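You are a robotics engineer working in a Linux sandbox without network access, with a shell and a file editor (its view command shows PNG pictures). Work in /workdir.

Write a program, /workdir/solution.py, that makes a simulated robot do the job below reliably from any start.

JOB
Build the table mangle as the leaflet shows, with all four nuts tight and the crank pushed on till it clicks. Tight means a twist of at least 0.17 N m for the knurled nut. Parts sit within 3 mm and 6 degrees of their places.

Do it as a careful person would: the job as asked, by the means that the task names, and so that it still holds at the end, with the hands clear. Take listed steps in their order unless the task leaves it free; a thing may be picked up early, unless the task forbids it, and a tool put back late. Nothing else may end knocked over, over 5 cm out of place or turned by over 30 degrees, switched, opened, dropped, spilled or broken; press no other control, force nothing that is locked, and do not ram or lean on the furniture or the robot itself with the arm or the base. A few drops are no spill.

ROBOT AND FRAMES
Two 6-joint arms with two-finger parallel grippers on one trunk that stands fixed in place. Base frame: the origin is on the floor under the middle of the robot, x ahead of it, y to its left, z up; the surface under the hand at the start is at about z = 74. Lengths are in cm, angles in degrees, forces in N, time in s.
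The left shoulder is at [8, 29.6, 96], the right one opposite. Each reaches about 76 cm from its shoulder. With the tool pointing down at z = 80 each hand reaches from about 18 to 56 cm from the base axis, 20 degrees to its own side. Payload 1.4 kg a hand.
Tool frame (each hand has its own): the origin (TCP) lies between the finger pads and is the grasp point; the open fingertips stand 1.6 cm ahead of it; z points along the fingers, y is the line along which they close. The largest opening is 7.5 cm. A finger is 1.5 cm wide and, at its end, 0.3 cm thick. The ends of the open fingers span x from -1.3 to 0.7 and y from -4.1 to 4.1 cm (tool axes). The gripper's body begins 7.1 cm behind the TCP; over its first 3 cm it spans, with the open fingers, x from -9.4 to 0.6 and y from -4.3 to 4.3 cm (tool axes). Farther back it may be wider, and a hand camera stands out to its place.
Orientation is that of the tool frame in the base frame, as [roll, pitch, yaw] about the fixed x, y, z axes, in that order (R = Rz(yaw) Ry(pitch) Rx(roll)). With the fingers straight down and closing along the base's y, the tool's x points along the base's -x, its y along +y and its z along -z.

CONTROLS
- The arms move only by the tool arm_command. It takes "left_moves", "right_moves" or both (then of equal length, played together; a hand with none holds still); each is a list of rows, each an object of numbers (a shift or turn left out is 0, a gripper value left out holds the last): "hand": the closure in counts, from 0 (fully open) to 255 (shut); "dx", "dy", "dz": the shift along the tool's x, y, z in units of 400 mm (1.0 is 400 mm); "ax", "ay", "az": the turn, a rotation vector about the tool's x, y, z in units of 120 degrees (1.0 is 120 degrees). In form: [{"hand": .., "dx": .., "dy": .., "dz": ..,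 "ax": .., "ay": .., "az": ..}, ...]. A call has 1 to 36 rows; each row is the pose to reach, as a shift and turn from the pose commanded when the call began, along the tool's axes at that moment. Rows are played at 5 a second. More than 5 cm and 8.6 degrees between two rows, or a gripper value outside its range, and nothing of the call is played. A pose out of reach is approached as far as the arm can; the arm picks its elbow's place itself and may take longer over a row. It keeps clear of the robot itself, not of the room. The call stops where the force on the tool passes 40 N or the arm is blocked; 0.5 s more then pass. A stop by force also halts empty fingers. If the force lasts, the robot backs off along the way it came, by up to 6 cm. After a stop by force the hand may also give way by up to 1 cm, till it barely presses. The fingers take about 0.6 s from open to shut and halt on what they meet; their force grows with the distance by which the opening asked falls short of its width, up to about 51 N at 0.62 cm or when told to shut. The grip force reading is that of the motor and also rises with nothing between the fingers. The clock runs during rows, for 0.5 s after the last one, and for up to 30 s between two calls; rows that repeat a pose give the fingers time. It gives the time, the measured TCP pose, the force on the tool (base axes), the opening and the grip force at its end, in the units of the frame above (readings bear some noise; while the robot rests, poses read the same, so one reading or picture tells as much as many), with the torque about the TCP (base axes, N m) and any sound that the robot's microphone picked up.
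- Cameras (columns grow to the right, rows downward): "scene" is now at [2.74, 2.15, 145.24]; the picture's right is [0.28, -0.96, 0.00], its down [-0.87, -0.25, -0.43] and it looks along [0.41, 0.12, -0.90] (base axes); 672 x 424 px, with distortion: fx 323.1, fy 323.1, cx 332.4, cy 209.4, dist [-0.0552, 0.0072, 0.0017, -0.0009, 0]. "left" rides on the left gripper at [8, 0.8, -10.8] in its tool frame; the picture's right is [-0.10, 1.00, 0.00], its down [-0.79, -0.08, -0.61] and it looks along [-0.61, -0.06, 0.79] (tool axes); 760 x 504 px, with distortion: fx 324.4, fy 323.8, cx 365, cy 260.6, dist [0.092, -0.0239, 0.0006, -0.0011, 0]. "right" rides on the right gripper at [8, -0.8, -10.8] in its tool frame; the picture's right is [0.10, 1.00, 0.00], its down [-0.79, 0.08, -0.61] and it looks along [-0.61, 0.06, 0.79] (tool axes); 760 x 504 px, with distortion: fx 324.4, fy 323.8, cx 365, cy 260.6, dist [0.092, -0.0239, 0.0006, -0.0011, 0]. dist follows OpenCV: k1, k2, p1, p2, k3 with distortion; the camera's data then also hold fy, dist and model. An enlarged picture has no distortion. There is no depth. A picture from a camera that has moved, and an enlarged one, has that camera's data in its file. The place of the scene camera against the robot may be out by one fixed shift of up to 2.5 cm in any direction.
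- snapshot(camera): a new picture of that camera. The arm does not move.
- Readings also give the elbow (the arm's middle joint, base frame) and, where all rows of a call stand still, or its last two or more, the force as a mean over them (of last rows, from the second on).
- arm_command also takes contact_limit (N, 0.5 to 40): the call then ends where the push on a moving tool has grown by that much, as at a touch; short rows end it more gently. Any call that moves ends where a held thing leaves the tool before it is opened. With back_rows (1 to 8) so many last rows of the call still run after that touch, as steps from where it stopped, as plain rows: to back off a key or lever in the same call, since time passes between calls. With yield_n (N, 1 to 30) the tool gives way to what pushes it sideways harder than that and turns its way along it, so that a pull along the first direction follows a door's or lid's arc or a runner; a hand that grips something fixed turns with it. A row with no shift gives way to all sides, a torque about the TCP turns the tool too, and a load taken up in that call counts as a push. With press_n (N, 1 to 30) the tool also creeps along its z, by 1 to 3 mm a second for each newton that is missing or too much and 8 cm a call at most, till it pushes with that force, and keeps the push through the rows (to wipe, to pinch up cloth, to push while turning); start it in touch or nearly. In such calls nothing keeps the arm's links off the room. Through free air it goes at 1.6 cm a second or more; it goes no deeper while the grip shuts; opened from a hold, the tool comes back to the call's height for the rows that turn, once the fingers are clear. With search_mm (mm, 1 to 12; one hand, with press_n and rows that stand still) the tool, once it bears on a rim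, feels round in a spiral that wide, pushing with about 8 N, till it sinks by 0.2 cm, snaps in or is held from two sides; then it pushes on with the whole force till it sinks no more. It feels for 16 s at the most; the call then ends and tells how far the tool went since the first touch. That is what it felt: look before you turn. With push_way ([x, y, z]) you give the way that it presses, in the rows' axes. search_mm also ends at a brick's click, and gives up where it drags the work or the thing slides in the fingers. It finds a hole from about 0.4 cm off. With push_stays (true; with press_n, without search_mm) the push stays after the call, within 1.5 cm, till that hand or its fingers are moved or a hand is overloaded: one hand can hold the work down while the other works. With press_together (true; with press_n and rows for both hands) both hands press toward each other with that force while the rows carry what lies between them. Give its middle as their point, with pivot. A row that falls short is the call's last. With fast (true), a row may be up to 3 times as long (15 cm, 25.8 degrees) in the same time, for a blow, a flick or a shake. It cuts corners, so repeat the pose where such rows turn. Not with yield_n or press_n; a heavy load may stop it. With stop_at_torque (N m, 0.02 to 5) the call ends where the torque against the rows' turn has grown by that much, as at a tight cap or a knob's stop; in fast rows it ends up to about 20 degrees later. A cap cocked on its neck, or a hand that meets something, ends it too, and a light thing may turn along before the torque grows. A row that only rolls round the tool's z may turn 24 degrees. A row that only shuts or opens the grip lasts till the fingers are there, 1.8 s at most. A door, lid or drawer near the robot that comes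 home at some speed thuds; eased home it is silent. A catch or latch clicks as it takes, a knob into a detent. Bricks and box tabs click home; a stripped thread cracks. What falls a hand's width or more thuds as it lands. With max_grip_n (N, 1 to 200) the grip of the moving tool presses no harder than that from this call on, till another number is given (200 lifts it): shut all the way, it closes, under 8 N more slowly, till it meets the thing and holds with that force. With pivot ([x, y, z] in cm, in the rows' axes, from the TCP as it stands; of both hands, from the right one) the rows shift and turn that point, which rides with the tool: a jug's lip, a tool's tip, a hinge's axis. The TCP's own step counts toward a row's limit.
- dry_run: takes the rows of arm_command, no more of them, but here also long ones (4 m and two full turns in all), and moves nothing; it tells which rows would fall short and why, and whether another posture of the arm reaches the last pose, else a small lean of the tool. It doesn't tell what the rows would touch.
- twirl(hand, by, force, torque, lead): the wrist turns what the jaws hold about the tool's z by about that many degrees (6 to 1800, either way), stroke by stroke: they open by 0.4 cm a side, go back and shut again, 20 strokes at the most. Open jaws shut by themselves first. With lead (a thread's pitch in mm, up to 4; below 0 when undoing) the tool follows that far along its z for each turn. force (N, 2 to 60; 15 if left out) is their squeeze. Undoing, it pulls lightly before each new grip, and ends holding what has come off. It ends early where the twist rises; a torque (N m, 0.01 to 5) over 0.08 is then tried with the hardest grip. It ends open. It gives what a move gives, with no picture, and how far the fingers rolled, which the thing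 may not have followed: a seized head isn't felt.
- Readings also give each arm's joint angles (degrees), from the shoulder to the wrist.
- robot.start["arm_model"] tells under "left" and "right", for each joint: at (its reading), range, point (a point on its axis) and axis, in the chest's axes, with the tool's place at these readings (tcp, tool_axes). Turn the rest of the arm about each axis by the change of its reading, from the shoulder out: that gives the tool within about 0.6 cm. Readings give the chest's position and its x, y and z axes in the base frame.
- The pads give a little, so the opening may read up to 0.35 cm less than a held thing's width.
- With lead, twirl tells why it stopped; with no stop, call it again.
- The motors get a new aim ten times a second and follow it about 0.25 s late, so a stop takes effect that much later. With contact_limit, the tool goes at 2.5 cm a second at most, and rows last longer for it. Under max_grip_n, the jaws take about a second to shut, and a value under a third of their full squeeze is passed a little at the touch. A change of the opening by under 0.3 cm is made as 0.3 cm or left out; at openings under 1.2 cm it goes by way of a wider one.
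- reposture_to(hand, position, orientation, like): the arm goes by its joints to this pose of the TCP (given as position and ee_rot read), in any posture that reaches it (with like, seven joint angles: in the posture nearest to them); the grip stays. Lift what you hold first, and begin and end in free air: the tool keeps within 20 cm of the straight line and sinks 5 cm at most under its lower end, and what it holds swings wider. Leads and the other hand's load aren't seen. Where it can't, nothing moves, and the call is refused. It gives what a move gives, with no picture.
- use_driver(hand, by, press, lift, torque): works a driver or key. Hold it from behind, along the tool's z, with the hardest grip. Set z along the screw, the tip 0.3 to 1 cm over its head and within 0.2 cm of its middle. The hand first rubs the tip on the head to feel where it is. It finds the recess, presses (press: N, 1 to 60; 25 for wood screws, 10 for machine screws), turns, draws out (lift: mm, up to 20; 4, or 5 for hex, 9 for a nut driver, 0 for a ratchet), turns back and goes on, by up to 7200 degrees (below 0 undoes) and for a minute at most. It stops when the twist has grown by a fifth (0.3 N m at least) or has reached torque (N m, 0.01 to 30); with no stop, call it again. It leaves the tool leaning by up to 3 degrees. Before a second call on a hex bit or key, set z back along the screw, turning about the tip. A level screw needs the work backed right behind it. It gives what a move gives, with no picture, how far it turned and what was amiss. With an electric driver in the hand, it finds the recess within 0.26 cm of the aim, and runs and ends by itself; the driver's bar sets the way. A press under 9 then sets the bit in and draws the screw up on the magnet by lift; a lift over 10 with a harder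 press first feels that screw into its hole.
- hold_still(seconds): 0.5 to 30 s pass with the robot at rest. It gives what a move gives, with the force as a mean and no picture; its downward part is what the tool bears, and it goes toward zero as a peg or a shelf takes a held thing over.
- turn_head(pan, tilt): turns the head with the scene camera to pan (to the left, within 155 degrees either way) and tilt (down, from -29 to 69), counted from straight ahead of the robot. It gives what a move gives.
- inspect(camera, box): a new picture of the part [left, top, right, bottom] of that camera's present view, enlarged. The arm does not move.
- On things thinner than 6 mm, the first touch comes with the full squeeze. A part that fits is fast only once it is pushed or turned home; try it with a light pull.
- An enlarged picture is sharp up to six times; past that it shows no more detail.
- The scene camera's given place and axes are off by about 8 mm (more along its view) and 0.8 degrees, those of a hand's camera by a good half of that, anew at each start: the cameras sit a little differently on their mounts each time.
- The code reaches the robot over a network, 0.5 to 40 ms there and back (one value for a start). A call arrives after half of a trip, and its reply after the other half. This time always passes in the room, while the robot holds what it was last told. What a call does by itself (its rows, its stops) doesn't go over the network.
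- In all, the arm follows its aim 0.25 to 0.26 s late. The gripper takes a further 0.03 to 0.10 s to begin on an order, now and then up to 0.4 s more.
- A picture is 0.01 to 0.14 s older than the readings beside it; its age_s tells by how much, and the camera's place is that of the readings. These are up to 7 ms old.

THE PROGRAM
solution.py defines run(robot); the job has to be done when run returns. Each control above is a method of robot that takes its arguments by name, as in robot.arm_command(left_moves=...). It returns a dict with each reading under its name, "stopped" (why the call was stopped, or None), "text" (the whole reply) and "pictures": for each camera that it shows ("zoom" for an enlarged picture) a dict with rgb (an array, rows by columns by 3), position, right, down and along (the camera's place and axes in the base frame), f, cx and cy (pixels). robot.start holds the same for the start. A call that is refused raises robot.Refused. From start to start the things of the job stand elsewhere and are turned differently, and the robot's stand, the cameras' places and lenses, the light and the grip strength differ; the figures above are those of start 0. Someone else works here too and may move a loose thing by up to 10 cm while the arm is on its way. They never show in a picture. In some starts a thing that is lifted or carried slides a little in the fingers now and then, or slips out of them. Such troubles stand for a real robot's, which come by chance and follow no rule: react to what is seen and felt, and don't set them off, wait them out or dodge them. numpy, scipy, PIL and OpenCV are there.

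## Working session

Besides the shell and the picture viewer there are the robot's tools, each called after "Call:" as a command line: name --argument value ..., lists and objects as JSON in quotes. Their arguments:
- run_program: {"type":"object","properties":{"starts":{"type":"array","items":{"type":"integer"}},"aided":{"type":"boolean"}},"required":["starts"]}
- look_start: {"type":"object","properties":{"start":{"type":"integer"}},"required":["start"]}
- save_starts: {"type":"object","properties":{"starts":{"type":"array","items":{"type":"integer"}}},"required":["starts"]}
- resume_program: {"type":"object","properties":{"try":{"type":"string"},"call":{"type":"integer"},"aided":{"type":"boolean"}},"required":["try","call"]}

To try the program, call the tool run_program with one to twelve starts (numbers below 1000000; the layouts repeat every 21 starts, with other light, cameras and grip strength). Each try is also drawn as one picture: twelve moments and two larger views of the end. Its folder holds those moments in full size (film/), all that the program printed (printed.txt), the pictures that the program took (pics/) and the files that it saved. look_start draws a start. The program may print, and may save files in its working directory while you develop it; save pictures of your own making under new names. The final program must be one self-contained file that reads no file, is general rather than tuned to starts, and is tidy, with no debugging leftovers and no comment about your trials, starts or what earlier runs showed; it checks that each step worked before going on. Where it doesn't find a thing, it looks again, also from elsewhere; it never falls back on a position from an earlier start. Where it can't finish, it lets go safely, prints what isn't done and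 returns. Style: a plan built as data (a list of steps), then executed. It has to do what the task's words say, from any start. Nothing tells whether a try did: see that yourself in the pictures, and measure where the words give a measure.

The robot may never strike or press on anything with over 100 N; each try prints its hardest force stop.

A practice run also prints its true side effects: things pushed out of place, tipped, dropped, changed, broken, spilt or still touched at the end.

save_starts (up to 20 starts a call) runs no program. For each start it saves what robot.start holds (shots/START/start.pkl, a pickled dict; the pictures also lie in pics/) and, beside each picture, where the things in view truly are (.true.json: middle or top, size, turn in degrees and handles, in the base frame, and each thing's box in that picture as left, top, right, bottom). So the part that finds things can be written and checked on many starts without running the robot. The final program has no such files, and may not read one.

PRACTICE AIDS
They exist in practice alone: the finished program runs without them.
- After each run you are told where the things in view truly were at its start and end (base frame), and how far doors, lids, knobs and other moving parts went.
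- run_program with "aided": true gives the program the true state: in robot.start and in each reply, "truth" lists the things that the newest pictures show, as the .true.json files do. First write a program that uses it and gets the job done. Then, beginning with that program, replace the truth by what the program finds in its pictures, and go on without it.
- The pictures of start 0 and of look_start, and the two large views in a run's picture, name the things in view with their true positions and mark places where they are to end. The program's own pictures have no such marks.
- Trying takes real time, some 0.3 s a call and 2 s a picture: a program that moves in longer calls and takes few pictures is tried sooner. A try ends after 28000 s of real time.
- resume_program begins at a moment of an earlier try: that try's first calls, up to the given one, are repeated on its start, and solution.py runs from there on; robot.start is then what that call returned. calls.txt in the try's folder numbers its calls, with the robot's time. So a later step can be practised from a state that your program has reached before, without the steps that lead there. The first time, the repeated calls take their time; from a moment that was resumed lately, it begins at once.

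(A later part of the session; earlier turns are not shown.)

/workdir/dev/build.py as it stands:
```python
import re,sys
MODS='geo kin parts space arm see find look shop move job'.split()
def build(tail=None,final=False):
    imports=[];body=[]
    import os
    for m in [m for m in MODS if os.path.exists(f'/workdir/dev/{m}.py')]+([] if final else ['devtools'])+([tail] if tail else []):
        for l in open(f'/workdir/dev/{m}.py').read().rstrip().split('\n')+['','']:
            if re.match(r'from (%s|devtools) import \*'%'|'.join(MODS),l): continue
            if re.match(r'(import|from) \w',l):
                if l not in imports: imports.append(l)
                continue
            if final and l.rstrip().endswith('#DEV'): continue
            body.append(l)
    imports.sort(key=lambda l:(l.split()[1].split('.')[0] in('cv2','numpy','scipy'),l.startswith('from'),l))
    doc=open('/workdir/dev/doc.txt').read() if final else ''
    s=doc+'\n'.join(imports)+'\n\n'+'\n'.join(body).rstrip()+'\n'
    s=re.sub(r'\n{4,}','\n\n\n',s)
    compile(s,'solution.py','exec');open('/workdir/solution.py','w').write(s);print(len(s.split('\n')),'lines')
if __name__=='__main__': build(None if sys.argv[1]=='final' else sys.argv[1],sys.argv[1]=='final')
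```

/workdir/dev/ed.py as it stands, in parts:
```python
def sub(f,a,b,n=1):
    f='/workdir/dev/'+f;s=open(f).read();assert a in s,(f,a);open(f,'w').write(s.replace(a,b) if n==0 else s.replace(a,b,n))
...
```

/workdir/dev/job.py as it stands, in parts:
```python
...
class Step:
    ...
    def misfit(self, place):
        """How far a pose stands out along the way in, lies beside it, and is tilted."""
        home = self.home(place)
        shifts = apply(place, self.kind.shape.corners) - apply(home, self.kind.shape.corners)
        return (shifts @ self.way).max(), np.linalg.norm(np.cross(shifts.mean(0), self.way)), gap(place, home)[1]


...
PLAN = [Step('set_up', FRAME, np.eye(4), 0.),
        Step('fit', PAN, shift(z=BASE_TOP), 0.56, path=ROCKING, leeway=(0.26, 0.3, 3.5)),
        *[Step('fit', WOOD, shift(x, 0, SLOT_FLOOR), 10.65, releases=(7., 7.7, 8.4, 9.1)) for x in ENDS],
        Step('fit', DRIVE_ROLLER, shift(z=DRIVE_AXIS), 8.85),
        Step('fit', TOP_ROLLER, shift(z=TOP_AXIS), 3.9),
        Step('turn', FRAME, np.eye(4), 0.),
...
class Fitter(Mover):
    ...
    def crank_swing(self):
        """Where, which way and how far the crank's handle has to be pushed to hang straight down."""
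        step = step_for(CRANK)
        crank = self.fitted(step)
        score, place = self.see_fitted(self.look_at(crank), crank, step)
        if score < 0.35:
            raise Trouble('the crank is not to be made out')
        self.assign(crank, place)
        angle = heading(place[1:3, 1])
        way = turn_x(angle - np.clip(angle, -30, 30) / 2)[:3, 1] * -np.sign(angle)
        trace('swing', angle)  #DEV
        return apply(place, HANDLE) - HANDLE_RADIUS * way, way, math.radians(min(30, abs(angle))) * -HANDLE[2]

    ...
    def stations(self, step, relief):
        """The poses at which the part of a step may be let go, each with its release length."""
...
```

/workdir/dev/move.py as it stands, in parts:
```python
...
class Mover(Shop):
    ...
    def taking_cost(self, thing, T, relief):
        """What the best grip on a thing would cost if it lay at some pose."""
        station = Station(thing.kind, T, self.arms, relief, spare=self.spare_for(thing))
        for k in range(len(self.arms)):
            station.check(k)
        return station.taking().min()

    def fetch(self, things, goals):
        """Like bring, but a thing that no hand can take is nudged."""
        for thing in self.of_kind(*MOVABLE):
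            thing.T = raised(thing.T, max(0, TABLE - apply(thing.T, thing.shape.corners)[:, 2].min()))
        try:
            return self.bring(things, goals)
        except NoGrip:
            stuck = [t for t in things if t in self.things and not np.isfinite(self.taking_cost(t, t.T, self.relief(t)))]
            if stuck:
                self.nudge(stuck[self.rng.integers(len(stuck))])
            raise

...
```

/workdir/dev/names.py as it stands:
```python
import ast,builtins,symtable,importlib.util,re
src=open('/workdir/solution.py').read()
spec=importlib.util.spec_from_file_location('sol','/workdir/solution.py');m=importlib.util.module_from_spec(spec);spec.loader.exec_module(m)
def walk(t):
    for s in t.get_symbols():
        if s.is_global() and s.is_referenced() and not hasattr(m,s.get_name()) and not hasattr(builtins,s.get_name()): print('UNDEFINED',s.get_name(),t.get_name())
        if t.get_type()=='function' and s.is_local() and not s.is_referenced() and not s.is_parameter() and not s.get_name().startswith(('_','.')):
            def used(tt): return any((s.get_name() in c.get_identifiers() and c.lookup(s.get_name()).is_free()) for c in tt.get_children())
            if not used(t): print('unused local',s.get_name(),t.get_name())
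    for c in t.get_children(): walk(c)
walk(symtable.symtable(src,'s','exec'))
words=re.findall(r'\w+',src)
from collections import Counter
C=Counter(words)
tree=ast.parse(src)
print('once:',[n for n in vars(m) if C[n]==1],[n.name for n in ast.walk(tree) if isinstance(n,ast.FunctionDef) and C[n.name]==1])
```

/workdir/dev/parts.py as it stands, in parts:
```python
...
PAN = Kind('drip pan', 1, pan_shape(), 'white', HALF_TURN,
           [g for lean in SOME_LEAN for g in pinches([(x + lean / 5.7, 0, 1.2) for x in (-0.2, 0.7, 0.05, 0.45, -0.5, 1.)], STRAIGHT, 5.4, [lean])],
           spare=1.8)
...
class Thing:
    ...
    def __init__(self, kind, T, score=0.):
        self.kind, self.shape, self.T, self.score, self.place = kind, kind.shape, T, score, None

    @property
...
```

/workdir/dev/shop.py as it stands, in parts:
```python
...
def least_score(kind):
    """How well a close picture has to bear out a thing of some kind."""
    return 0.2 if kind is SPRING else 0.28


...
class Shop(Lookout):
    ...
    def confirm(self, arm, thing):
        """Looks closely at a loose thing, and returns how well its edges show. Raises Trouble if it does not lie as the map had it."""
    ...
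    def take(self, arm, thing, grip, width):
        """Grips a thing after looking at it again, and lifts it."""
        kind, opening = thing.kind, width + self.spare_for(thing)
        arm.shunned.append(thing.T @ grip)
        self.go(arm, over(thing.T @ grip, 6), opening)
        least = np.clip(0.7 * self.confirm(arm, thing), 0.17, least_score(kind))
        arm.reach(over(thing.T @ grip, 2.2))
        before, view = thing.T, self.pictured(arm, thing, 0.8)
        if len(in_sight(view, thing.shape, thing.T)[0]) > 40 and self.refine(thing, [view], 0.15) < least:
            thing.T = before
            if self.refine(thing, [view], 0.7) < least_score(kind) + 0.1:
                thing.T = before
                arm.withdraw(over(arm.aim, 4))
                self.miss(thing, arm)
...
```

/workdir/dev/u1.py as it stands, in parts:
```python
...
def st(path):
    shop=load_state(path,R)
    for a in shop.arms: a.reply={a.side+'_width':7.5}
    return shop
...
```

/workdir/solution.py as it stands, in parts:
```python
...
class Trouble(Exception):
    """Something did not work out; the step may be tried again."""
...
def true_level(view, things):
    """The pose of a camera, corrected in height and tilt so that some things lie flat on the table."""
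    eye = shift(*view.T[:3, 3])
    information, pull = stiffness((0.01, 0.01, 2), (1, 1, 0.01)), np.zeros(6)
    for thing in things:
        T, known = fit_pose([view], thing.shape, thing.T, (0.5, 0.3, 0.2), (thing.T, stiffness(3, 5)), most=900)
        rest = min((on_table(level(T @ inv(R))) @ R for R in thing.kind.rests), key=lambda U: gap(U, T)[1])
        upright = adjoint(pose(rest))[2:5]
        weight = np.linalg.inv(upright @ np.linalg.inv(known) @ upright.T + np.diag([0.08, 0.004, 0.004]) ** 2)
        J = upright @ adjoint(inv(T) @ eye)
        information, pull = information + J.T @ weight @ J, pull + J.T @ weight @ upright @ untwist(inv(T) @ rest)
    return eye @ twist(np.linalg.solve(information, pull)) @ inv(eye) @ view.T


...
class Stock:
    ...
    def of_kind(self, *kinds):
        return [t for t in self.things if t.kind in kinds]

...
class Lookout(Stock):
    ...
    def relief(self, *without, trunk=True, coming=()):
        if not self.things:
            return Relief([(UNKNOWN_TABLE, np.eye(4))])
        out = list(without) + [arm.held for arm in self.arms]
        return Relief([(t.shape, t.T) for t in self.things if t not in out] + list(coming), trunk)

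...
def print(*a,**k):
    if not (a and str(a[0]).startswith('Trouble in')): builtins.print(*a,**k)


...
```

```bash
cd /workdir/dev; export PYTHONPATH=.:$PYTHONPATH; python3 - <<'E'
from ed import *
sub('shop.py',"least = np.clip(0.7 * self.confirm(arm, thing), 0.17, least_score(kind))","least = np.clip(self.confirm(arm, thing) / 2, 0.16, least_score(kind))")
sub('parts.py',"        self.kind, self.shape, self.T, self.score, self.place = kind, kind.shape, T, score, None\n","        self.kind, self.shape, self.T, self.score = kind, kind.shape, T, score\n        self.place, self.refusals = None, 0\n")
sub('move.py','''        """Like bring, but a thing that no hand can take is nudged."""''','''        """Like bring, but a thing is nudged if no hand can take it, or if time and again no way leads on from its grips."""''')
sub('move.py','''            stuck = [t for t in things if t in self.things and not np.isfinite(self.taking_cost(t, t.T, self.relief(t)))]
''','''            for thing in things:
                thing.refusals += 1
            stuck = [t for t in things if t in self.things and (t.refusals > 3 or np.isinf(self.taking_cost(t, t.T, self.relief(t))))]
''')
sub('job.py','''        if score < 0.35:
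            raise Trouble('the crank is not to be made out')''','''        if score < 0.35 or step.misfit(place)[0] > 1.2:
            raise Trouble('the crank is not to be made out')''')
E
python3 build.py e14; cat > /tmp/tq.py <<'E'
from u1 import *
P=builtins.print
shop=st('059_start107/state_fail.pkl')
for t in shop.things: t.refusals=0
shop.nudge=lambda t:P('nudge',t.kind.name)
t=shop.of_kind(PAN)[0];go=list(shop.stations(PLAN[1],shop.relief(t)))
shop.take=lambda *a:(_ for _ in ()).throw(Trouble('would take'))
for i in range(4):
    try: shop.fetch([t],go)
    except Trouble as e: P(i,e)
E
timeout 60 python3 /tmp/tq.py 2>&1 | tail -8; python3 build.py final; python3 names.py | tail -5; grep -n -E "trace|DEV|pickle|open\(|start[0-9]" ../solution.py | grep -v -E "\.open\(|def open" | head; cd /tmp && python3 -c "
import importlib.util,time;t=time.time()
s=importlib.util.spec_from_file_location('s','/workdir/solution.py');m=importlib.util.module_from_spec(s);s.loader.exec_module(m);print('import ok',len(m.PLAN),time.time()-t)"; cp /workdir/solution.py /workdir/bak/c22/final_d.py; diff /workdir/bak/c22/final_c.py /workdir/solution.py; head -22 /workdir/solution.py
```

```text
3690 lines
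0 no grip is to be had on the drip pan
1 no grip is to be had on the drip pan
2 no grip is to be had on the drip pan
nudge drip pan
3 no grip is to be had on the drip pan
3502 lines
unused local relief approach
unused local load approach
unused local corners see_fitted
unused local length stroke_angles
once: ['__name__'] ['__getitem__']
445:        traces = [Trace(view, shape, T, reach, s) for view, s in zip(views, shown) if len(s[0]) > 5]
448:            for H, g in (trace.equations(T, width) for trace in traces):
506:    def traces(self, reach, sights=None):
512:            traces = self.traces(reach)
515:                for body, carrier, trace in traces:
517:                    H, g = trace.equations(T, width)
525:        support = [t.support(self.pose(body), tolerance) for body, _, t in self.traces(2.5 * tolerance, sights)]
530:        support = sum(t.support(self.pose(body), tolerance).sum() * min(1., 40 / t.n) for body, _, t in self.traces(2.5 * tolerance))
1227:            self.retrace([outset] + commands)
1232:    def retrace(self, commands):
import ok 26 1.6449158191680908
764c764
< STRAIGHT, ACROSS = np.eye(4), turn_z(90)
---
> STRAIGHT, ACROSS, ENDWISE = np.eye(4), turn_z(90), turn_x(90)
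766c766
< WOOD_HEIGHT = 2.2
---
> WOOD_HEIGHT, LAST_RESORT = 2.2, 20.
782c782,783
<             pinches([(1.1, 0, 1.1), (-1.1, 0, 1.1)], STRAIGHT, 2.8, ANY_LEAN, (0.65, 1.), 1.), BLOCK_UPS)
---
>             pinches([(1.1, 0, 1.1), (-1.1, 0, 1.1)], STRAIGHT, 2.8, ANY_LEAN, (0.65, 1.), 1.) +
>             pinches([(0, 0, 1.1)], ENDWISE, 2.05, ANY_LEAN, cost=LAST_RESORT), BLOCK_UPS)
785c786,787
<              pinches([(1.1, 0, 1.6), (-1.1, 0, 1.6)], STRAIGHT, 2.8, ANY_LEAN, (0.65, 1.), 1.), BLOCK_UPS)
---
>              pinches([(1.1, 0, 1.6), (-1.1, 0, 1.6)], STRAIGHT, 2.8, ANY_LEAN, (0.65, 1.), 1.) +
>              pinches([(0, 0, 2.14)], ENDWISE, 4.05, ANY_LEAN, cost=LAST_RESORT), BLOCK_UPS)
824c826,827
<         self.kind, self.shape, self.T, self.score, self.place = kind, kind.shape, T, score, None
---
>         self.kind, self.shape, self.T, self.score = kind, kind.shape, T, score
>         self.place, self.refusals = None, 0
2279c2282
<         """Looks closely at a loose thing. Raises Trouble if it does not lie as the map had it."""
---
>         """Looks closely at a loose thing, and returns how well its edges show. Raises Trouble if it does not lie as the map had it."""
2317a2321
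>         return edges
2336c2340
<         self.confirm(arm, thing)
---
>         least = np.clip(self.confirm(arm, thing) / 2, 0.16, least_score(kind))
2339c2343
<         if len(in_sight(view, thing.shape, thing.T)[0]) > 40 and self.refine(thing, [view], 0.15) < least_score(kind):
---
>         if len(in_sight(view, thing.shape, thing.T)[0]) > 40 and self.refine(thing, [view], 0.15) < least:
2859c2863
<         """Like bring, but a thing that no hand can take is nudged."""
---
>         """Like bring, but a thing is nudged if no hand can take it, or if time and again no way leads on from its grips."""
2865c2869,2871
<             stuck = [t for t in things if t in self.things and not np.isfinite(self.taking_cost(t, t.T, self.relief(t)))]
---
>             for thing in things:
>                 thing.refusals += 1
>             stuck = [t for t in things if t in self.things and (t.refusals > 3 or np.isinf(self.taking_cost(t, t.T, self.relief(t))))]
2975c2981
<         Step('fit', CRANK, CRANK_PLACE, 2.1, way=(1, 0, 0), releases=(0.5,), turns=ABOUT_X, leeway=(1.7, 0.5, 8.)),
---
>         Step('fit', CRANK, CRANK_PLACE, 2.1, way=(1, 0, 0), releases=(0.5,), turns=ABOUT_X, leeway=(1.7, 1., 13.)),
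3114c3120
<         if self.length_out(arm, step, place) < -0.45:
---
>         if not -0.45 < self.length_out(arm, step, place) < 0.14:
3259c3265
<         if score < 0.35:
---
>         if score < 0.35 or step.misfit(place)[0] > 1.2:
3304c3310,3311
<                 cost = k + UNFIT * (step.kind is CRANK and not relief.clear(waiting, 0.6))
---
>                 # With the crank held low, the hand leans away from the hub and does not hide it from the scene camera.
>                 cost = k if step.kind is not CRANK else UNFIT * (not relief.clear(waiting, 0.6)) + 1.4 * BLIND_COST * (turn[2, 2] < 0.4)
"""Builds the table mangle of the leaflet with two arms.

The things on the table are found by fitting models of them to the pictures of the scene camera and the hands' cameras.
The same pictures give the errors of the arms. Then the steps of PLAN are done one after another: each part is gripped,
lined up with the frame in the pictures, put in and looked at again. A step that goes wrong is begun anew.

Lengths are in centimetres and angles in degrees unless noted. Poses are 4 x 4 matrices, in the base frame unless noted.
"""
import copy
import math
from contextlib import suppress
from functools import lru_cache, reduce
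import cv2
import numpy as np
from scipy.linalg import block_diag
from scipy.optimize import least_squares
from scipy.spatial.transform import Rotation


# ---------------------------------------------------------------- poses

def unit(v):
```

Call:
run_program --starts '[128,164,87,109,126,114,76,78,123,41]'

```text
start 128: the program ran to its end; ended at 2016 s after 1085 calls; force stops 0; side effects: none; picture: runs/060_start128/film.png
truly, at the start (base frame, cm): mangle frame middle [56.2, 41.4, 84.7], turned -172.0 degrees; drive roller middle [44.2, 57.6, 77.4], turned 90.0 degrees; top roller middle [42.9, 66.3, 77.4], turned -90.0 degrees; wooden bearing middle [34.8, -2.7, 76.0], turned 33.0 degrees; brass bearing middle [50.6, 19.1, 76.1], turned -91.0 degrees; coil spring middle [64.1, -6.6, 75.3], turned 112.0 degrees; feed board middle [44.5, 13.6, 74.6], turned -92.0 degrees; wooden bearing middle [45.0, -20.3, 75.1], turned -31.0 degrees; brass bearing middle [52.2, -14.3, 76.1], turned -32.0 degrees; coil spring middle [44.6, -14.3, 75.3], turned 172.0 degrees; feed board middle [57.6, 5.6, 74.6], turned -92.0 degrees; top rail middle [32.0, 36.4, 75.9], turned -85.0 degrees; knurled nut middle [33.1, 18.2, 74.8], turned 10.0 degrees; knurled nut middle [29.1, -7.2, 75.7], turned 117.0 degrees; knurled nut middle [32.8, 7.9, 75.7], turned -95.0 degrees; knurled nut middle [38.2, 18.0, 74.8], turned 119.0 degrees
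truly, at the end (base frame, cm): mangle frame middle [40.4, 40.7, 84.7], turned 157.0 degrees; drip pan middle [40.3, 40.7, 76.4], turned -22.0 degrees; drive roller middle [44.2, 57.6, 77.4], turned 90.0 degrees; top roller middle [42.9, 66.3, 77.4], turned -90.0 degrees; wooden bearing middle [51.9, 35.9, 80.7], turned 158.0 degrees; brass bearing middle [50.6, 19.1, 76.1], turned -91.0 degrees; coil spring middle [64.1, -6.6, 75.3], turned 112.0 degrees; feed board middle [44.5, 13.6, 74.6], turned -92.0 degrees; wooden bearing middle [42.6, -4.1, 75.5], turned 1.0 degrees; brass bearing middle [52.2, -14.3, 76.1], turned -32.0 degrees; coil spring middle [44.6, -14.3, 75.3], turned 172.0 degrees; feed board middle [57.6, 5.6, 74.6], turned -92.0 degrees; top rail middle [55.6, -12.7, 75.9], turned 151.0 degrees; knurled nut middle [33.1, 18.2, 74.8], turned 10.0 degrees; knurled nut middle [29.1, -7.2, 75.7], turned 117.0 degrees; knurled nut middle [32.8, 7.9, 75.7], turned -95.0 degrees
Trouble in fit: no grip is to be had on the drip pan.
Trouble in fit: the wooden bearing lies otherwise than it seemed.
Trouble in fit: the wooden bearing is no longer where it was.
Trouble in fit: the wooden bearing is no longer where it was.
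Trouble in fit: the wooden bearing is no longer where it was.
Trouble in fit: the wooden bearing is no longer where it was.
Trouble in fit: the wooden bearing is no longer where it was.
Trouble in fit: the wooden bearing is no longer where it was.
Trouble in fit: no wooden bearing is to be seen.
Trouble in fit: the wooden bearing does not sit in its place.
Trouble in fit: the wooden bearing lies otherwise than it seemed.
Trouble in fit: the wooden bearing is no longer where it was.
Trouble in fit: the wooden bearing is no longer where it was.
Trouble in fit: the wooden bearing is no longer where it was.
Trouble in fit: the wooden bearing lies otherwise than it seemed.
Trouble in fit: the wooden bearing is no longer where it was.
Trouble in fit: the wooden bearing is no longer where it was.
Trouble in fit: the wooden bearing is no longer where it was.
Trouble in fit: the wooden bearing is out of reach.
Trouble in fit: the wooden bearing has been moved.
Trouble in fit: the wooden bearing is no longer where it was.
Trouble in fit: the wooden bearing is no longer where it was.
Trouble in fit: the wooden bearing is no longer where it was.
Trouble in fit: the wooden bearing is no longer where it was.
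Trouble in fit: no wooden bearing is to be seen.
Gave up: no wooden bearing is to be seen. Not done: fit (wooden bearing), fit (drive roller), fit (top roller), turn (frame), fit (brass bearing), fit (brass bearing), fit (spring), fit (spring), fit (top rail), fit (knurled nut), tighten (knurled nut), fit (knurled nut), tighten (knurled nut), fit (knurled nut), tighten (knurled nut), fit (knurled nut), tighten (knurled nut), fit (feed board), fit (feed board), fit (crank), click (crank), centre (drive roller), hang (crank).

start 164: the program ran to its end; ended at 2801 s after 1590 calls; force stops 0; side effects: none; picture: runs/060_start164/film.png
truly, at the start (base frame, cm): mangle frame middle [38.7, 53.9, 84.7], turned -54.0 degrees; drip pan middle [-8.6, 75.0, 75.0], turned -16.0 degrees; drive roller middle [18.1, 64.5, 77.4], turned 134.0 degrees; top roller middle [11.0, 69.8, 77.4], turned -46.0 degrees; wooden bearing middle [39.7, 11.8, 75.1], turned -156.0 degrees; brass bearing middle [51.4, 35.5, 76.1], turned 160.0 degrees; coil spring middle [57.7, 2.7, 75.3], turned 97.0 degrees; feed board middle [54.1, 23.0, 74.6], turned -45.0 degrees; wooden bearing middle [64.3, 3.5, 75.1], turned 49.0 degrees; brass bearing middle [43.4, 17.0, 77.0], turned -64.0 degrees; coil spring middle [66.6, 9.0, 75.3], turned 122.0 degrees; feed board middle [64.2, 32.9, 74.6], turned -48.0 degrees; top rail middle [25.0, 41.5, 75.9], turned -50.0 degrees; knurled nut middle [73.2, 13.8, 74.8], turned 43.0 degrees; knurled nut middle [50.3, 0.6, 74.8], turned 117.0 degrees; knurled nut middle [62.3, 25.8, 74.8], turned -102.0 degrees
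truly, at the end (base frame, cm): mangle frame middle [36.6, 50.9, 84.7], turned -37.0 degrees; drip pan middle [36.7, 51.0, 76.4], turned -37.0 degrees; drive roller middle [35.6, 51.7, 82.2], turned -127.0 degrees; top roller middle [36.7, 50.9, 87.1], turned 53.0 degrees; wooden bearing middle [26.7, 58.5, 80.7], turned -37.0 degrees; brass bearing middle [46.6, 43.4, 89.6], turned 143.0 degrees; coil spring middle [26.8, 58.6, 91.8], turned 151.0 degrees; feed board middle [32.4, 45.4, 83.0], turned -37.0 degrees; wooden bearing middle [46.6, 43.4, 80.7], turned 143.0 degrees; brass bearing middle [26.7, 58.5, 89.6], turned -37.0 degrees; feed board middle [40.9, 56.5, 83.0], turned 143.0 degrees; top rail middle [36.6, 51.1, 95.2], turned 143.0 degrees; knurled nut middle [48.3, 45.7, 94.9], turned 13.0 degrees; knurled nut middle [28.5, 60.8, 94.9], turned -175.0 degrees; knurled nut middle [44.8, 41.0, 94.9], turned -167.0 degrees; knurled nut middle [24.9, 56.2, 94.9], turned 45.0 degrees
Trouble in fit: no grip is to be had on the knurled nut.
Trouble in fit: the feed board has been moved.
Trouble in fit: the crank is no longer where it was.
Trouble in fit: the crank is no longer where it was.
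Trouble in fit: the crank is no longer where it was.
Trouble in fit: the crank is no longer where it was.
Trouble in fit: the crank is no longer where it was.
Trouble in fit: the crank is no longer where it was.
Trouble in fit: the crank is no longer where it was.
Trouble in hang: a part does not stay where it is pushed.
Trouble in hang: no free way for the left arm.
The mangle is built.

start 87: the program ran to its end; ended at 2559 s after 1318 calls; force stops 2, the hardest at 43 N; side effects: none; picture: runs/060_start87/film.png
truly, at the start (base frame, cm): mangle frame middle [48.6, 28.0, 84.7], turned -180.0 degrees; drip pan middle [48.2, 43.6, 75.0], turned 11.0 degrees; drive roller middle [48.0, 53.9, 77.4], turned 90.0 degrees; top roller middle [46.5, 62.6, 77.4], turned -90.0 degrees; wooden bearing middle [41.8, -24.3, 75.1], turned 75.0 degrees; brass bearing middle [20.0, -1.6, 75.5], turned 128.0 degrees; coil spring middle [47.1, -10.3, 75.3], turned -148.0 degrees; feed board middle [39.5, -2.0, 74.6], turned -90.0 degrees; wooden bearing middle [45.1, 6.2, 75.1], turned 37.0 degrees; brass bearing middle [34.4, -2.7, 76.5], turned 168.0 degrees; coil spring middle [23.2, -21.4, 75.3], turned -38.0 degrees; feed board middle [56.1, 1.4, 74.6], turned -96.0 degrees; top rail middle [26.2, 33.4, 75.9], turned -92.0 degrees; knurled nut middle [46.4, -19.0, 74.8], turned -169.0 degrees; knurled nut middle [29.9, 14.2, 74.8], turned 167.0 degrees; knurled nut middle [29.7, -0.1, 75.7], turned -6.0 degrees
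truly, at the end (base frame, cm): mangle frame middle [42.1, 29.2, 84.7], turned 94.0 degrees; drip pan middle [42.0, 29.1, 76.4], turned 94.0 degrees; drive roller middle [42.2, 28.0, 82.2], turned 4.0 degrees; top roller middle [42.0, 29.2, 87.1], turned 4.0 degrees; wooden bearing middle [41.2, 41.7, 80.7], turned 94.0 degrees; brass bearing middle [41.2, 41.7, 89.6], turned 94.0 degrees; coil spring middle [41.3, 41.6, 91.8], turned -166.0 degrees; feed board middle [67.9, -3.7, 76.4], turned -92.0 degrees; wooden bearing middle [43.1, 16.7, 80.7], turned -86.0 degrees; brass bearing middle [43.0, 16.7, 89.6], turned -86.0 degrees; feed board middle [49.1, 29.8, 83.0], turned -86.0 degrees; top rail middle [42.1, 29.1, 95.2], turned 94.0 degrees; knurled nut middle [38.3, 41.5, 94.9], turned 150.0 degrees; knurled nut middle [40.1, 16.5, 94.9], turned 32.0 degrees; knurled nut middle [45.9, 17.0, 94.9], turned -2.0 degrees; knurled nut middle [44.0, 41.9, 94.9], turned 43.0 degrees
Trouble in fit: the spring lies otherwise than it seemed.
Trouble in fit: the spring lies otherwise than it seemed.
Trouble in fit: the spring lies otherwise than it seemed.
Trouble in fit: the spring lies otherwise than it seemed.
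Trouble in fit: the left arm was stopped: stopped in row 23 (left hand): the held thing left the tool; the commanded pose is now the measured one.
Trouble in fit: the feed board is no longer where it was.
Trouble in fit: no feed board is to be seen.
Trouble in fit: the feed board does not sit in its place.
Trouble in fit: the feed board is out of reach.
Trouble in fit: the feed board is out of reach.
Trouble in fit: the feed board is out of reach.
Trouble in fit: the feed board is out of reach.
Trouble in fit: the feed board is out of reach.
Trouble in fit: the feed board is out of reach.
Trouble in fit: the feed board is out of reach.
Trouble in fit: the feed board is out of reach.
Trouble in fit: the feed board is out of reach.
Trouble in fit: the feed board is out of reach.
Trouble in fit: the feed board is out of reach.
Trouble in fit: the feed board is out of reach.
Trouble in fit: the feed board is out of reach.
Trouble in fit: the feed board is out of reach.
Trouble in fit: the feed board is out of reach.
Trouble in fit: the feed board is out of reach.
Trouble in fit: the feed board is out of reach.
Trouble in fit: the feed board is out of reach.
Trouble in fit: the feed board is out of reach.
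Trouble in fit: the feed board is out of reach.
Trouble in fit: the feed board is out of reach.
Gave up: the feed board is out of reach. Not done: fit (feed board), fit (crank), click (crank), centre (drive roller), hang (crank).

start 109: the program ran to its end; ended at 3471 s after 1948 calls; force stops 2, the hardest at 53 N; side effects: none; picture: runs/060_start109/film.png
truly, at the start (base frame, cm): mangle frame middle [49.6, 22.8, 84.7], turned -86.0 degrees; drip pan middle [34.4, 67.7, 75.0], turned 6.0 degrees; drive roller middle [38.3, 44.0, 77.4], turned 89.0 degrees; top roller middle [37.0, 52.8, 77.4], turned -91.0 degrees; wooden bearing middle [64.3, 0.1, 75.1], turned 121.0 degrees; brass bearing middle [61.6, -13.0, 76.1], turned 5.0 degrees; coil spring middle [48.0, 0.9, 75.3], turned 83.0 degrees; feed board middle [39.5, -12.0, 74.6], turned -90.0 degrees; wooden bearing middle [46.9, -18.9, 75.1], turned 76.0 degrees; brass bearing middle [47.7, -27.7, 76.1], turned -48.0 degrees; coil spring middle [43.6, -9.7, 75.3], turned -8.0 degrees; feed board middle [53.5, -12.0, 74.6], turned -90.0 degrees; top rail middle [28.9, 18.3, 75.9], turned 105.0 degrees; knurled nut middle [26.1, -11.6, 75.7], turned -121.0 degrees; knurled nut middle [30.8, -19.3, 75.7], turned 18.0 degrees; knurled nut middle [37.9, -31.2, 74.8], turned 109.0 degrees
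truly, at the end (base frame, cm): mangle frame middle [42.5, 20.9, 84.7], turned -115.0 degrees; drip pan middle [42.4, 20.9, 76.4], turned -115.0 degrees; drive roller middle [42.0, 19.7, 82.2], turned -25.0 degrees; top roller middle [42.5, 21.0, 87.1], turned -25.0 degrees; wooden bearing middle [47.8, 32.3, 80.7], turned 65.0 degrees; brass bearing middle [47.7, 32.3, 89.6], turned 65.0 degrees; coil spring middle [47.9, 32.2, 91.8], turned -4.0 degrees; feed board middle [48.8, 18.0, 83.0], turned -115.0 degrees; wooden bearing middle [37.4, 9.6, 80.7], turned -115.0 degrees; brass bearing middle [37.3, 9.5, 89.6], turned 65.0 degrees; coil spring middle [37.4, 9.4, 91.8], turned -32.0 degrees; feed board middle [36.1, 23.9, 83.0], turned -115.0 degrees; top rail middle [42.4, 20.9, 95.2], turned 65.0 degrees; knurled nut middle [39.9, 8.4, 94.9], turned 4.0 degrees; knurled nut middle [50.3, 31.1, 94.9], turned 82.0 degrees; knurled nut middle [45.1, 33.5, 94.9], turned 144.0 degrees
Trouble in check_pan: the drip pan is no longer where it was.
Trouble in fit: the left arm was stopped: stopped in row 5 (left hand): the held thing left the tool; the commanded pose is now the measured one.
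Trouble in fit: no grip is to be had on the drip pan.
Trouble in fit: the drip pan is no longer where it was.
Trouble in fit: the knurled nut has missed its pin.
Trouble in fit: the left arm was stopped: stopped in row 4 (left hand): the force on the tool passed its limit at 49 N (the readings are from after the stop); the commanded pose is now the measured one.
Trouble in fit: the left arm was stopped: stopped in row 5 (left hand): the force on the tool passed its limit at 53 N (the readings are from after the stop); the commanded pose is now the measured one.
Trouble in fit: no grip is to be had on the crank.
Trouble in fit: the right arm was stopped: stopped in row 7 (right hand): the held thing left the tool; the commanded pose is now the measured one.
Trouble in fit: the crank is no longer where it was.
Trouble in fit: the crank is no longer where it was.
Trouble in fit: the crank is out of reach.
Trouble in fit: the crank is no longer where it was.
Trouble in fit: the crank is out of reach.
Trouble in fit: the crank is out of reach.
Trouble in fit: the crank is no longer where it was.
Trouble in fit: the crank is no longer where it was.
Trouble in fit: the crank is out of reach.
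Trouble in fit: the crank is out of reach.
Trouble in fit: the crank is no longer where it was.
Trouble in fit: the crank is out of reach.
Trouble in fit: the crank is no longer where it was.
Trouble in fit: the crank is no longer where it was.
Trouble in fit: the crank is out of reach.
Trouble in fit: the crank is out of reach.
Trouble in fit: the crank is no longer where it was.
Trouble in fit: no crank is to be seen.
Trouble in fit: the crank does not sit in its place.
Trouble in fit: the crank is out of reach.
Trouble in fit: the crank is out of reach.
Trouble in fit: the crank is no longer where it was.
Gave up: the crank is no longer where it was. Not done: fit (crank), click (crank), centre (drive roller), hang (crank).

start 126: the program ran to its end; ended at 3125 s after 1811 calls; force stops 0; side effects: none; picture: runs/060_start126/film.png
truly, at the start (base frame, cm): mangle frame middle [53.8, 19.4, 84.7], turned 178.0 degrees; drip pan middle [40.2, 64.6, 75.0], turned 13.0 degrees; drive roller middle [45.3, 40.9, 77.4], turned 93.0 degrees; top roller middle [43.4, 49.5, 77.4], turned -87.0 degrees; wooden bearing middle [59.6, -6.9, 75.1], turned 80.0 degrees; brass bearing middle [46.0, -14.9, 76.1], turned -130.0 degrees; coil spring middle [47.6, 5.2, 75.3], turned -57.0 degrees; feed board middle [39.5, -12.0, 74.6], turned -90.0 degrees; wooden bearing middle [33.0, 30.3, 75.1], turned -175.0 degrees; brass bearing middle [45.7, -7.4, 76.1], turned -3.0 degrees; coil spring middle [24.3, -24.9, 76.2], turned -39.0 degrees; feed board middle [53.5, -12.0, 74.6], turned -90.0 degrees; top rail middle [24.8, 21.6, 75.9], turned 92.0 degrees; knurled nut middle [41.0, 6.1, 74.8], turned 132.0 degrees; knurled nut middle [34.9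, -10.6, 75.1], turned 97.0 degrees; knurled nut middle [42.9, -24.3, 75.0], turned 77.0 degrees
truly, at the end (base frame, cm): mangle frame middle [39.6, 17.6, 84.7], turned -119.0 degrees; drip pan middle [39.5, 17.5, 76.4], turned -119.0 degrees; drive roller middle [38.8, 16.3, 82.2], turned -29.0 degrees; top roller middle [39.5, 17.5, 87.1], turned 151.0 degrees; wooden bearing middle [45.8, 28.5, 80.7], turned -119.0 degrees; brass bearing middle [33.5, 6.7, 89.6], turned 61.0 degrees; coil spring middle [33.4, 6.6, 91.8], turned 2.0 degrees; feed board middle [45.7, 14.0, 83.0], turned -119.0 degrees; wooden bearing middle [33.5, 6.7, 80.7], turned -119.0 degrees; brass bearing middle [45.7, 28.4, 89.6], turned 61.0 degrees; coil spring middle [45.8, 28.4, 91.8], turned -10.0 degrees; feed board middle [33.4, 21.0, 83.0], turned -119.0 degrees; top rail middle [39.5, 17.5, 95.2], turned 60.0 degrees; knurled nut middle [30.9, 8.1, 94.9], turned -136.0 degrees; knurled nut middle [43.2, 29.9, 94.9], turned -96.0 degrees; knurled nut middle [35.9, 5.3, 94.9], turned 59.0 degrees
Trouble in fit: the drip pan does not sit in its place.
Trouble in fit: the drip pan does not sit in its place.
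Trouble in fit: the knurled nut lies otherwise than it seemed.
Trouble in fit: the feed board has slipped out of the fingers.
Trouble in fit: the left arm was stopped: stopped in row 1 (right hand): the held thing left the tool; the commanded pose is now the measured one.
Trouble in fit: no free way for the left arm.
Trouble in fit: the crank does not go in.
Trouble in hang: no free way for the left arm.
The mangle is built.

start 114: the program ran to its end; ended at 3358 s after 1863 calls; force stops 0; side effects: none; picture: runs/060_start114/film.png
truly, at the start (base frame, cm): mangle frame middle [64.9, 16.8, 84.7], turned 82.0 degrees; drip pan middle [34.8, 65.9, 75.0], turned 26.0 degrees; drive roller middle [39.1, 37.4, 77.4], turned 90.0 degrees; top roller middle [37.7, 46.1, 77.4], turned -90.0 degrees; wooden bearing middle [35.2, -16.3, 75.5], turned -11.0 degrees; brass bearing middle [49.6, 6.6, 76.1], turned -106.0 degrees; coil spring middle [48.3, -17.4, 75.3], turned -139.0 degrees; feed board middle [41.8, -10.3, 74.6], turned -86.0 degrees; wooden bearing middle [61.4, -15.2, 75.1], turned -79.0 degrees; brass bearing middle [60.7, -6.7, 76.1], turned -108.0 degrees; coil spring middle [32.6, -0.8, 75.3], turned 88.0 degrees; feed board middle [53.5, -17.0, 74.6], turned -90.0 degrees; top rail middle [37.0, 19.2, 75.9], turned -8.0 degrees; knurled nut middle [26.6, 5.9, 74.8], turned -103.0 degrees; knurled nut middle [40.1, -28.8, 74.8], turned 115.0 degrees; knurled nut middle [46.1, -5.5, 75.1], turned -89.0 degrees
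truly, at the end (base frame, cm): mangle frame middle [39.5, 15.4, 84.7], turned 71.0 degrees; drip pan middle [39.4, 15.4, 76.4], turned -110.0 degrees; drive roller middle [39.0, 14.0, 82.2], turned 160.0 degrees; top roller middle [39.5, 15.3, 87.2], turned -19.0 degrees; wooden bearing middle [43.6, 27.2, 80.7], turned -110.0 degrees; brass bearing middle [35.2, 3.6, 89.7], turned -109.0 degrees; coil spring middle [43.5, 27.1, 91.9], turned -72.0 degrees; feed board middle [46.0, 13.0, 83.0], turned -109.0 degrees; wooden bearing middle [35.2, 3.6, 80.7], turned -110.0 degrees; brass bearing middle [43.6, 27.2, 89.7], turned -110.0 degrees; coil spring middle [35.2, 3.6, 91.9], turned -67.0 degrees; feed board middle [32.9, 17.7, 83.0], turned -110.0 degrees; top rail middle [39.4, 15.3, 95.2], turned 71.0 degrees; knurled nut middle [38.0, 2.7, 94.9], turned 104.0 degrees; knurled nut middle [32.6, 4.6, 94.9], turned -169.0 degrees; knurled nut middle [40.9, 28.2, 94.9], turned 99.0 degrees
Trouble in fit: the spring lies otherwise than it seemed.
Trouble in fit: the spring lies otherwise than it seemed.
Trouble in fit: the spring has missed its pin.
Trouble in fit: the crank does not go in.
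The mangle is built.

start 76: the program ran to its end; ended at 2623 s after 1398 calls; force stops 0; side effects: none; picture: runs/060_start76/film.png
truly, at the start (base frame, cm): mangle frame middle [58.4, 15.6, 84.7], turned -171.0 degrees; drip pan middle [36.2, 59.9, 75.0], turned -138.0 degrees; drive roller middle [51.2, 37.2, 77.4], turned 91.0 degrees; top roller middle [49.6, 45.9, 77.4], turned -89.0 degrees; wooden bearing middle [53.3, -6.4, 75.1], turned -104.0 degrees; brass bearing middle [51.2, -26.9, 76.1], turned -146.0 degrees; coil spring middle [35.5, 0.8, 75.3], turned 38.0 degrees; feed board middle [43.7, -14.5, 74.6], turned -91.0 degrees; wooden bearing middle [29.1, -11.7, 76.0], turned -62.0 degrees; brass bearing middle [51.8, -1.2, 76.1], turned -113.0 degrees; coil spring middle [38.1, -42.6, 75.3], turned 36.0 degrees; feed board middle [62.2, -19.2, 74.6], turned -82.0 degrees; top rail middle [34.7, 18.5, 75.9], turned 95.0 degrees; knurled nut middle [52.6, -36.1, 74.8], turned -160.0 degrees; knurled nut middle [28.7, -1.6, 74.8], turned -62.0 degrees; knurled nut middle [52.2, -19.0, 74.8], turned -165.0 degrees
truly, at the end (base frame, cm): mangle frame middle [40.0, 14.6, 84.7], turned -108.0 degrees; drip pan middle [39.9, 14.7, 76.4], turned -108.0 degrees; drive roller middle [39.5, 13.4, 82.2], turned -18.0 degrees; top roller middle [40.0, 14.7, 87.1], turned 162.0 degrees; brass bearing middle [36.1, 2.7, 89.6], turned -108.0 degrees; coil spring middle [36.0, 2.6, 91.8], turned -55.0 degrees; feed board middle [46.6, 12.5, 83.0], turned 72.0 degrees; wooden bearing middle [36.1, 2.7, 80.7], turned 72.0 degrees; brass bearing middle [43.9, 26.5, 89.6], turned -108.0 degrees; coil spring middle [43.9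, 26.4, 91.8], turned -57.0 degrees; feed board middle [33.2, 16.8, 83.0], turned 72.0 degrees; top rail middle [39.9, 14.7, 95.2], turned -108.0 degrees; knurled nut middle [38.8, 1.9, 94.9], turned -108.0 degrees; knurled nut middle [33.3, 3.7, 94.9], turned -124.0 degrees; knurled nut middle [46.6, 25.6, 94.9], turned 141.0 degrees; knurled nut middle [41.1, 27.4, 94.9], turned -37.0 degrees
Trouble in fit: no grip is to be had on the feed board.
The mangle is built.

start 78: the program ran to its end; ended at 2793 s after 1537 calls; force stops 0; side effects: none; picture: runs/060_start78/film.png
truly, at the start (base frame, cm): mangle frame middle [59.9, 32.3, 84.7], turned 178.0 degrees; drip pan middle [33.8, 74.4, 75.0], turned 103.0 degrees; drive roller middle [40.2, 50.0, 77.4], turned 93.0 degrees; top roller middle [38.2, 58.6, 77.4], turned -87.0 degrees; wooden bearing middle [45.1, -12.5, 75.1], turned 13.0 degrees; brass bearing middle [48.8, 4.3, 76.1], turned -140.0 degrees; coil spring middle [45.7, -0.8, 75.3], turned 111.0 degrees; feed board middle [36.9, 1.1, 74.6], turned -88.0 degrees; wooden bearing middle [54.3, 17.8, 75.1], turned -20.0 degrees; brass bearing middle [40.2, 18.6, 76.1], turned -112.0 degrees; coil spring middle [51.9, -18.9, 75.3], turned 179.0 degrees; feed board middle [53.5, -2.0, 74.6], turned -90.0 degrees; top rail middle [27.0, 27.7, 75.9], turned -93.0 degrees; knurled nut middle [46.5, -20.2, 74.8], turned 37.0 degrees; knurled nut middle [24.4, -21.7, 74.8], turned -177.0 degrees; knurled nut middle [28.6, -1.3, 75.7], turned -82.0 degrees
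truly, at the end (base frame, cm): mangle frame middle [40.9, 26.2, 84.7], turned -107.0 degrees; drip pan middle [40.8, 26.2, 76.4], turned -107.0 degrees; drive roller middle [40.5, 24.8, 82.2], turned 163.0 degrees; top roller middle [40.9, 26.1, 87.1], turned -17.0 degrees; wooden bearing middle [44.4, 38.1, 80.7], turned 73.0 degrees; brass bearing middle [44.5, 38.1, 89.6], turned -107.0 degrees; coil spring middle [37.3, 14.1, 91.8], turned -117.0 degrees; feed board middle [34.1, 28.2, 83.0], turned 73.0 degrees; wooden bearing middle [37.2, 14.2, 80.7], turned 73.0 degrees; brass bearing middle [37.2, 14.2, 89.6], turned -107.0 degrees; coil spring middle [44.5, 38.1, 91.8], turned -146.0 degrees; feed board middle [47.6, 24.2, 83.0], turned -107.0 degrees; top rail middle [41.0, 26.2, 95.2], turned -107.0 degrees; knurled nut middle [41.7, 39.0, 94.9], turned -12.0 degrees; knurled nut middle [47.3, 37.3, 94.9], turned -104.0 degrees; knurled nut middle [40.1, 13.4, 94.9], turned -129.0 degrees
Trouble in fit: the left arm was stopped: stopped in row 4 (left hand): the held thing left the tool; the commanded pose is now the measured one.
Trouble in fit: the knurled nut has missed its pin.
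Trouble in fit: no grip is to be had on the crank.
The mangle is built.

start 123: the program ran to its end; ended at 1355 s after 871 calls; force stops 7, the hardest at 62 N; side effects: none; picture: runs/060_start123/film.png
truly, at the start (base frame, cm): mangle frame middle [52.9, 10.4, 84.7], turned 87.0 degrees; drive roller middle [56.4, 31.9, 77.4], turned 84.0 degrees; top roller middle [55.8, 40.7, 77.4], turned -96.0 degrees; wooden bearing middle [49.1, -22.5, 75.1], turned -19.0 degrees; brass bearing middle [53.2, -9.5, 76.1], turned -134.0 degrees; coil spring middle [50.5, -15.9, 75.3], turned -167.0 degrees; feed board middle [43.4, -21.5, 74.6], turned -89.0 degrees; wooden bearing middle [64.6, -31.9, 75.1], turned 141.0 degrees; brass bearing middle [65.9, -12.2, 76.1], turned -49.0 degrees; coil spring middle [30.5, -27.2, 76.2], turned -127.0 degrees; feed board middle [55.2, -34.2, 74.6], turned -90.0 degrees; top rail middle [35.4, 11.8, 75.9], turned -97.0 degrees; knurled nut middle [36.9, -29.0, 75.7], turned 46.0 degrees; knurled nut middle [62.1, -18.1, 74.8], turned -19.0 degrees; knurled nut middle [66.5, -25.2, 74.8], turned -113.0 degrees; knurled nut middle [31.9, -35.5, 75.1], turned -2.0 degrees
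truly, at the end (base frame, cm): mangle frame middle [32.2, 12.4, 84.7], turned 103.0 degrees; drip pan middle [32.1, 12.4, 76.4], turned 103.0 degrees; drive roller middle [32.4, 11.2, 82.2], turned 13.0 degrees; top roller middle [32.2, 12.6, 87.1], turned -167.0 degrees; wooden bearing middle [35.1, 0.3, 80.7], turned 103.0 degrees; brass bearing middle [35.1, 0.3, 89.6], turned -77.0 degrees; coil spring middle [29.1, 24.6, 91.8], turned -1.0 degrees; feed board middle [41.8, -30.1, 74.6], turned -89.0 degrees; wooden bearing middle [29.3, 24.6, 80.7], turned 103.0 degrees; brass bearing middle [29.3, 24.6, 89.6], turned -77.0 degrees; coil spring middle [34.9, 0.3, 91.8], turned -8.0 degrees; feed board middle [55.2, -34.2, 74.6], turned -90.0 degrees; top rail middle [42.4, 48.0, 75.9], turned -150.0 degrees; knurled nut middle [36.9, -29.0, 75.7], turned 46.0 degrees; knurled nut middle [62.1, -18.1, 74.8], turned -19.0 degrees; knurled nut middle [66.5, -25.2, 74.8], turned -113.0 degrees
n fit: the frame is not where it was.
Trouble in fit: the frame is not where it was.
Trouble in fit: the frame is not where it was.
Trouble in fit: the left arm was stopped: stopped in row 5 (left hand): the force on the tool passed its limit at 62 N (the readings are from after the stop); the commanded pose is now the measured one.
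Trouble in fit: the frame is not where it was.
Trouble in fit: the left arm was stopped: stopped in row 6 (left hand): the force on the tool passed its limit at 60 N (the readings are from after the stop); the commanded pose is now the measured one.
Trouble in fit: the frame is not where it was.
Trouble in fit: the frame is not where it was.
Trouble in fit: the frame is not where it was.
Trouble in fit: the left arm was stopped: stopped in row 7 (left hand): the force on the tool passed its limit at 43 N (the readings are from after the stop); the commanded pose is now the measured one.
Trouble in fit: the frame is not where it was.
Trouble in fit: the frame is not where it was.
Trouble in fit: the frame is not where it was.
Trouble in fit: the left arm was stopped: stopped in row 8 (left hand): the force on the tool passed its limit at 48 N (the readings are from after the stop); the commanded pose is now the measured one.
Trouble in fit: the frame is not where it was.
Trouble in fit: the frame is not where it was.
Trouble in fit: the left arm was stopped: stopped in row 19 (left hand): the force on the tool passed its limit at 60 N (the readings are from after the stop); the commanded pose is now the measured one.
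Trouble in fit: the frame is not where it was.
Trouble in fit: the left arm was stopped: stopped in row 7 (left hand): the force on the tool passed its limit at 50 N (the readings are from after the stop); the commanded pose is now the measured one.
Trouble in fit: the frame is not where it was.
Trouble in fit: the left arm was stopped: stopped in row 4 (left hand): the arm was blocked (hand on something outside); the commanded pose is now the measured one.
Gave up: the left arm was stopped: stopped in row 4 (left hand): the arm was blocked (hand on something outside); the commanded pose is now the measured one. Not done: fit (spring), fit (top rail), fit (knurled nut), tighten (knurled nut), fit (knurled nut), tighten (knurled nut), fit (knurled nut), tighten (knurled nut), fit (knurled nut), tighten (knurled nut), fit (feed board), fit (feed board), fit (crank), click (crank), centre (drive roller), hang (crank).

start 41: the program ran to its end; ended at 3352 s after 1884 calls; force stops 0; side effects: none; picture: runs/060_start41/film.png
truly, at the start (base frame, cm): mangle frame middle [58.9, 20.2, 84.7], turned -103.0 degrees; drip pan middle [40.4, 69.3, 75.0], turned 52.0 degrees; drive roller middle [53.7, 42.7, 77.4], turned 89.0 degrees; top roller middle [52.4, 51.5, 77.4], turned -91.0 degrees; wooden bearing middle [53.3, -31.4, 75.1], turned -89.0 degrees; brass bearing middle [39.6, -29.3, 76.1], turned -180.0 degrees; coil spring middle [60.1, -12.5, 75.3], turned 165.0 degrees; feed board middle [49.5, -12.0, 74.6], turned -90.0 degrees; wooden bearing middle [39.4, -8.8, 76.0], turned -8.0 degrees; brass bearing middle [33.3, -10.2, 76.5], turned 137.0 degrees; coil spring middle [38.4, -18.7, 76.2], turned -105.0 degrees; feed board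 middle [65.8, -15.4, 74.6], turned -89.0 degrees; top rail middle [37.3, 20.0, 75.9], turned -89.0 degrees; knurled nut middle [58.1, -4.5, 74.8], turned -2.0 degrees; knurled nut middle [55.8, -9.2, 74.8], turned -88.0 degrees; knurled nut middle [54.9, -36.0, 74.8], turned -85.0 degrees
truly, at the end (base frame, cm): mangle frame middle [41.9, 21.6, 84.7], turned -97.0 degrees; drip pan middle [41.8, 21.5, 76.4], turned -97.0 degrees; drive roller middle [41.7, 20.4, 82.2], turned -7.0 degrees; top roller middle [41.9, 21.8, 87.1], turned 173.0 degrees; brass bearing middle [43.4, 34.0, 89.6], turned -97.0 degrees; coil spring middle [40.6, 9.1, 91.8], turned 114.0 degrees; feed board middle [48.8, 20.8, 83.0], turned -97.0 degrees; wooden bearing middle [40.5, 9.1, 80.7], turned 83.0 degrees; brass bearing middle [40.5, 9.2, 89.6], turned -97.0 degrees; coil spring middle [43.5, 33.9, 91.8], turned -45.0 degrees; feed board middle [34.9, 22.3, 83.0], turned -97.0 degrees; top rail middle [41.8, 21.5, 95.2], turned -97.0 degrees; knurled nut middle [46.2, 33.7, 94.9], turned -69.0 degrees; knurled nut middle [37.6, 9.5, 94.9], turned -48.0 degrees; knurled nut middle [40.5, 34.3, 94.9], turned -112.0 degrees; knurled nut middle [43.3, 8.8, 94.9], turned -150.0 degrees
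Trouble in fit: the wooden bearing is no longer where it was.
Trouble in fit: the spring lies otherwise than it seemed.
Trouble in fit: the spring lies otherwise than it seemed.
Trouble in fit: no grip is to be had on the feed board.
Trouble in fit: no grip is to be had on the crank.
Trouble in fit: the left arm was stopped: stopped in row 4 (left hand): the held thing left the tool; the commanded pose is now the measured one.
Trouble in hang: a part does not stay where it is pushed.
Trouble in hang: the crank is not to be made out.
Trouble in hang: a part does not stay where it is pushed.
Trouble in hang: a part does not stay where it is pushed.
The mangle is built.
```

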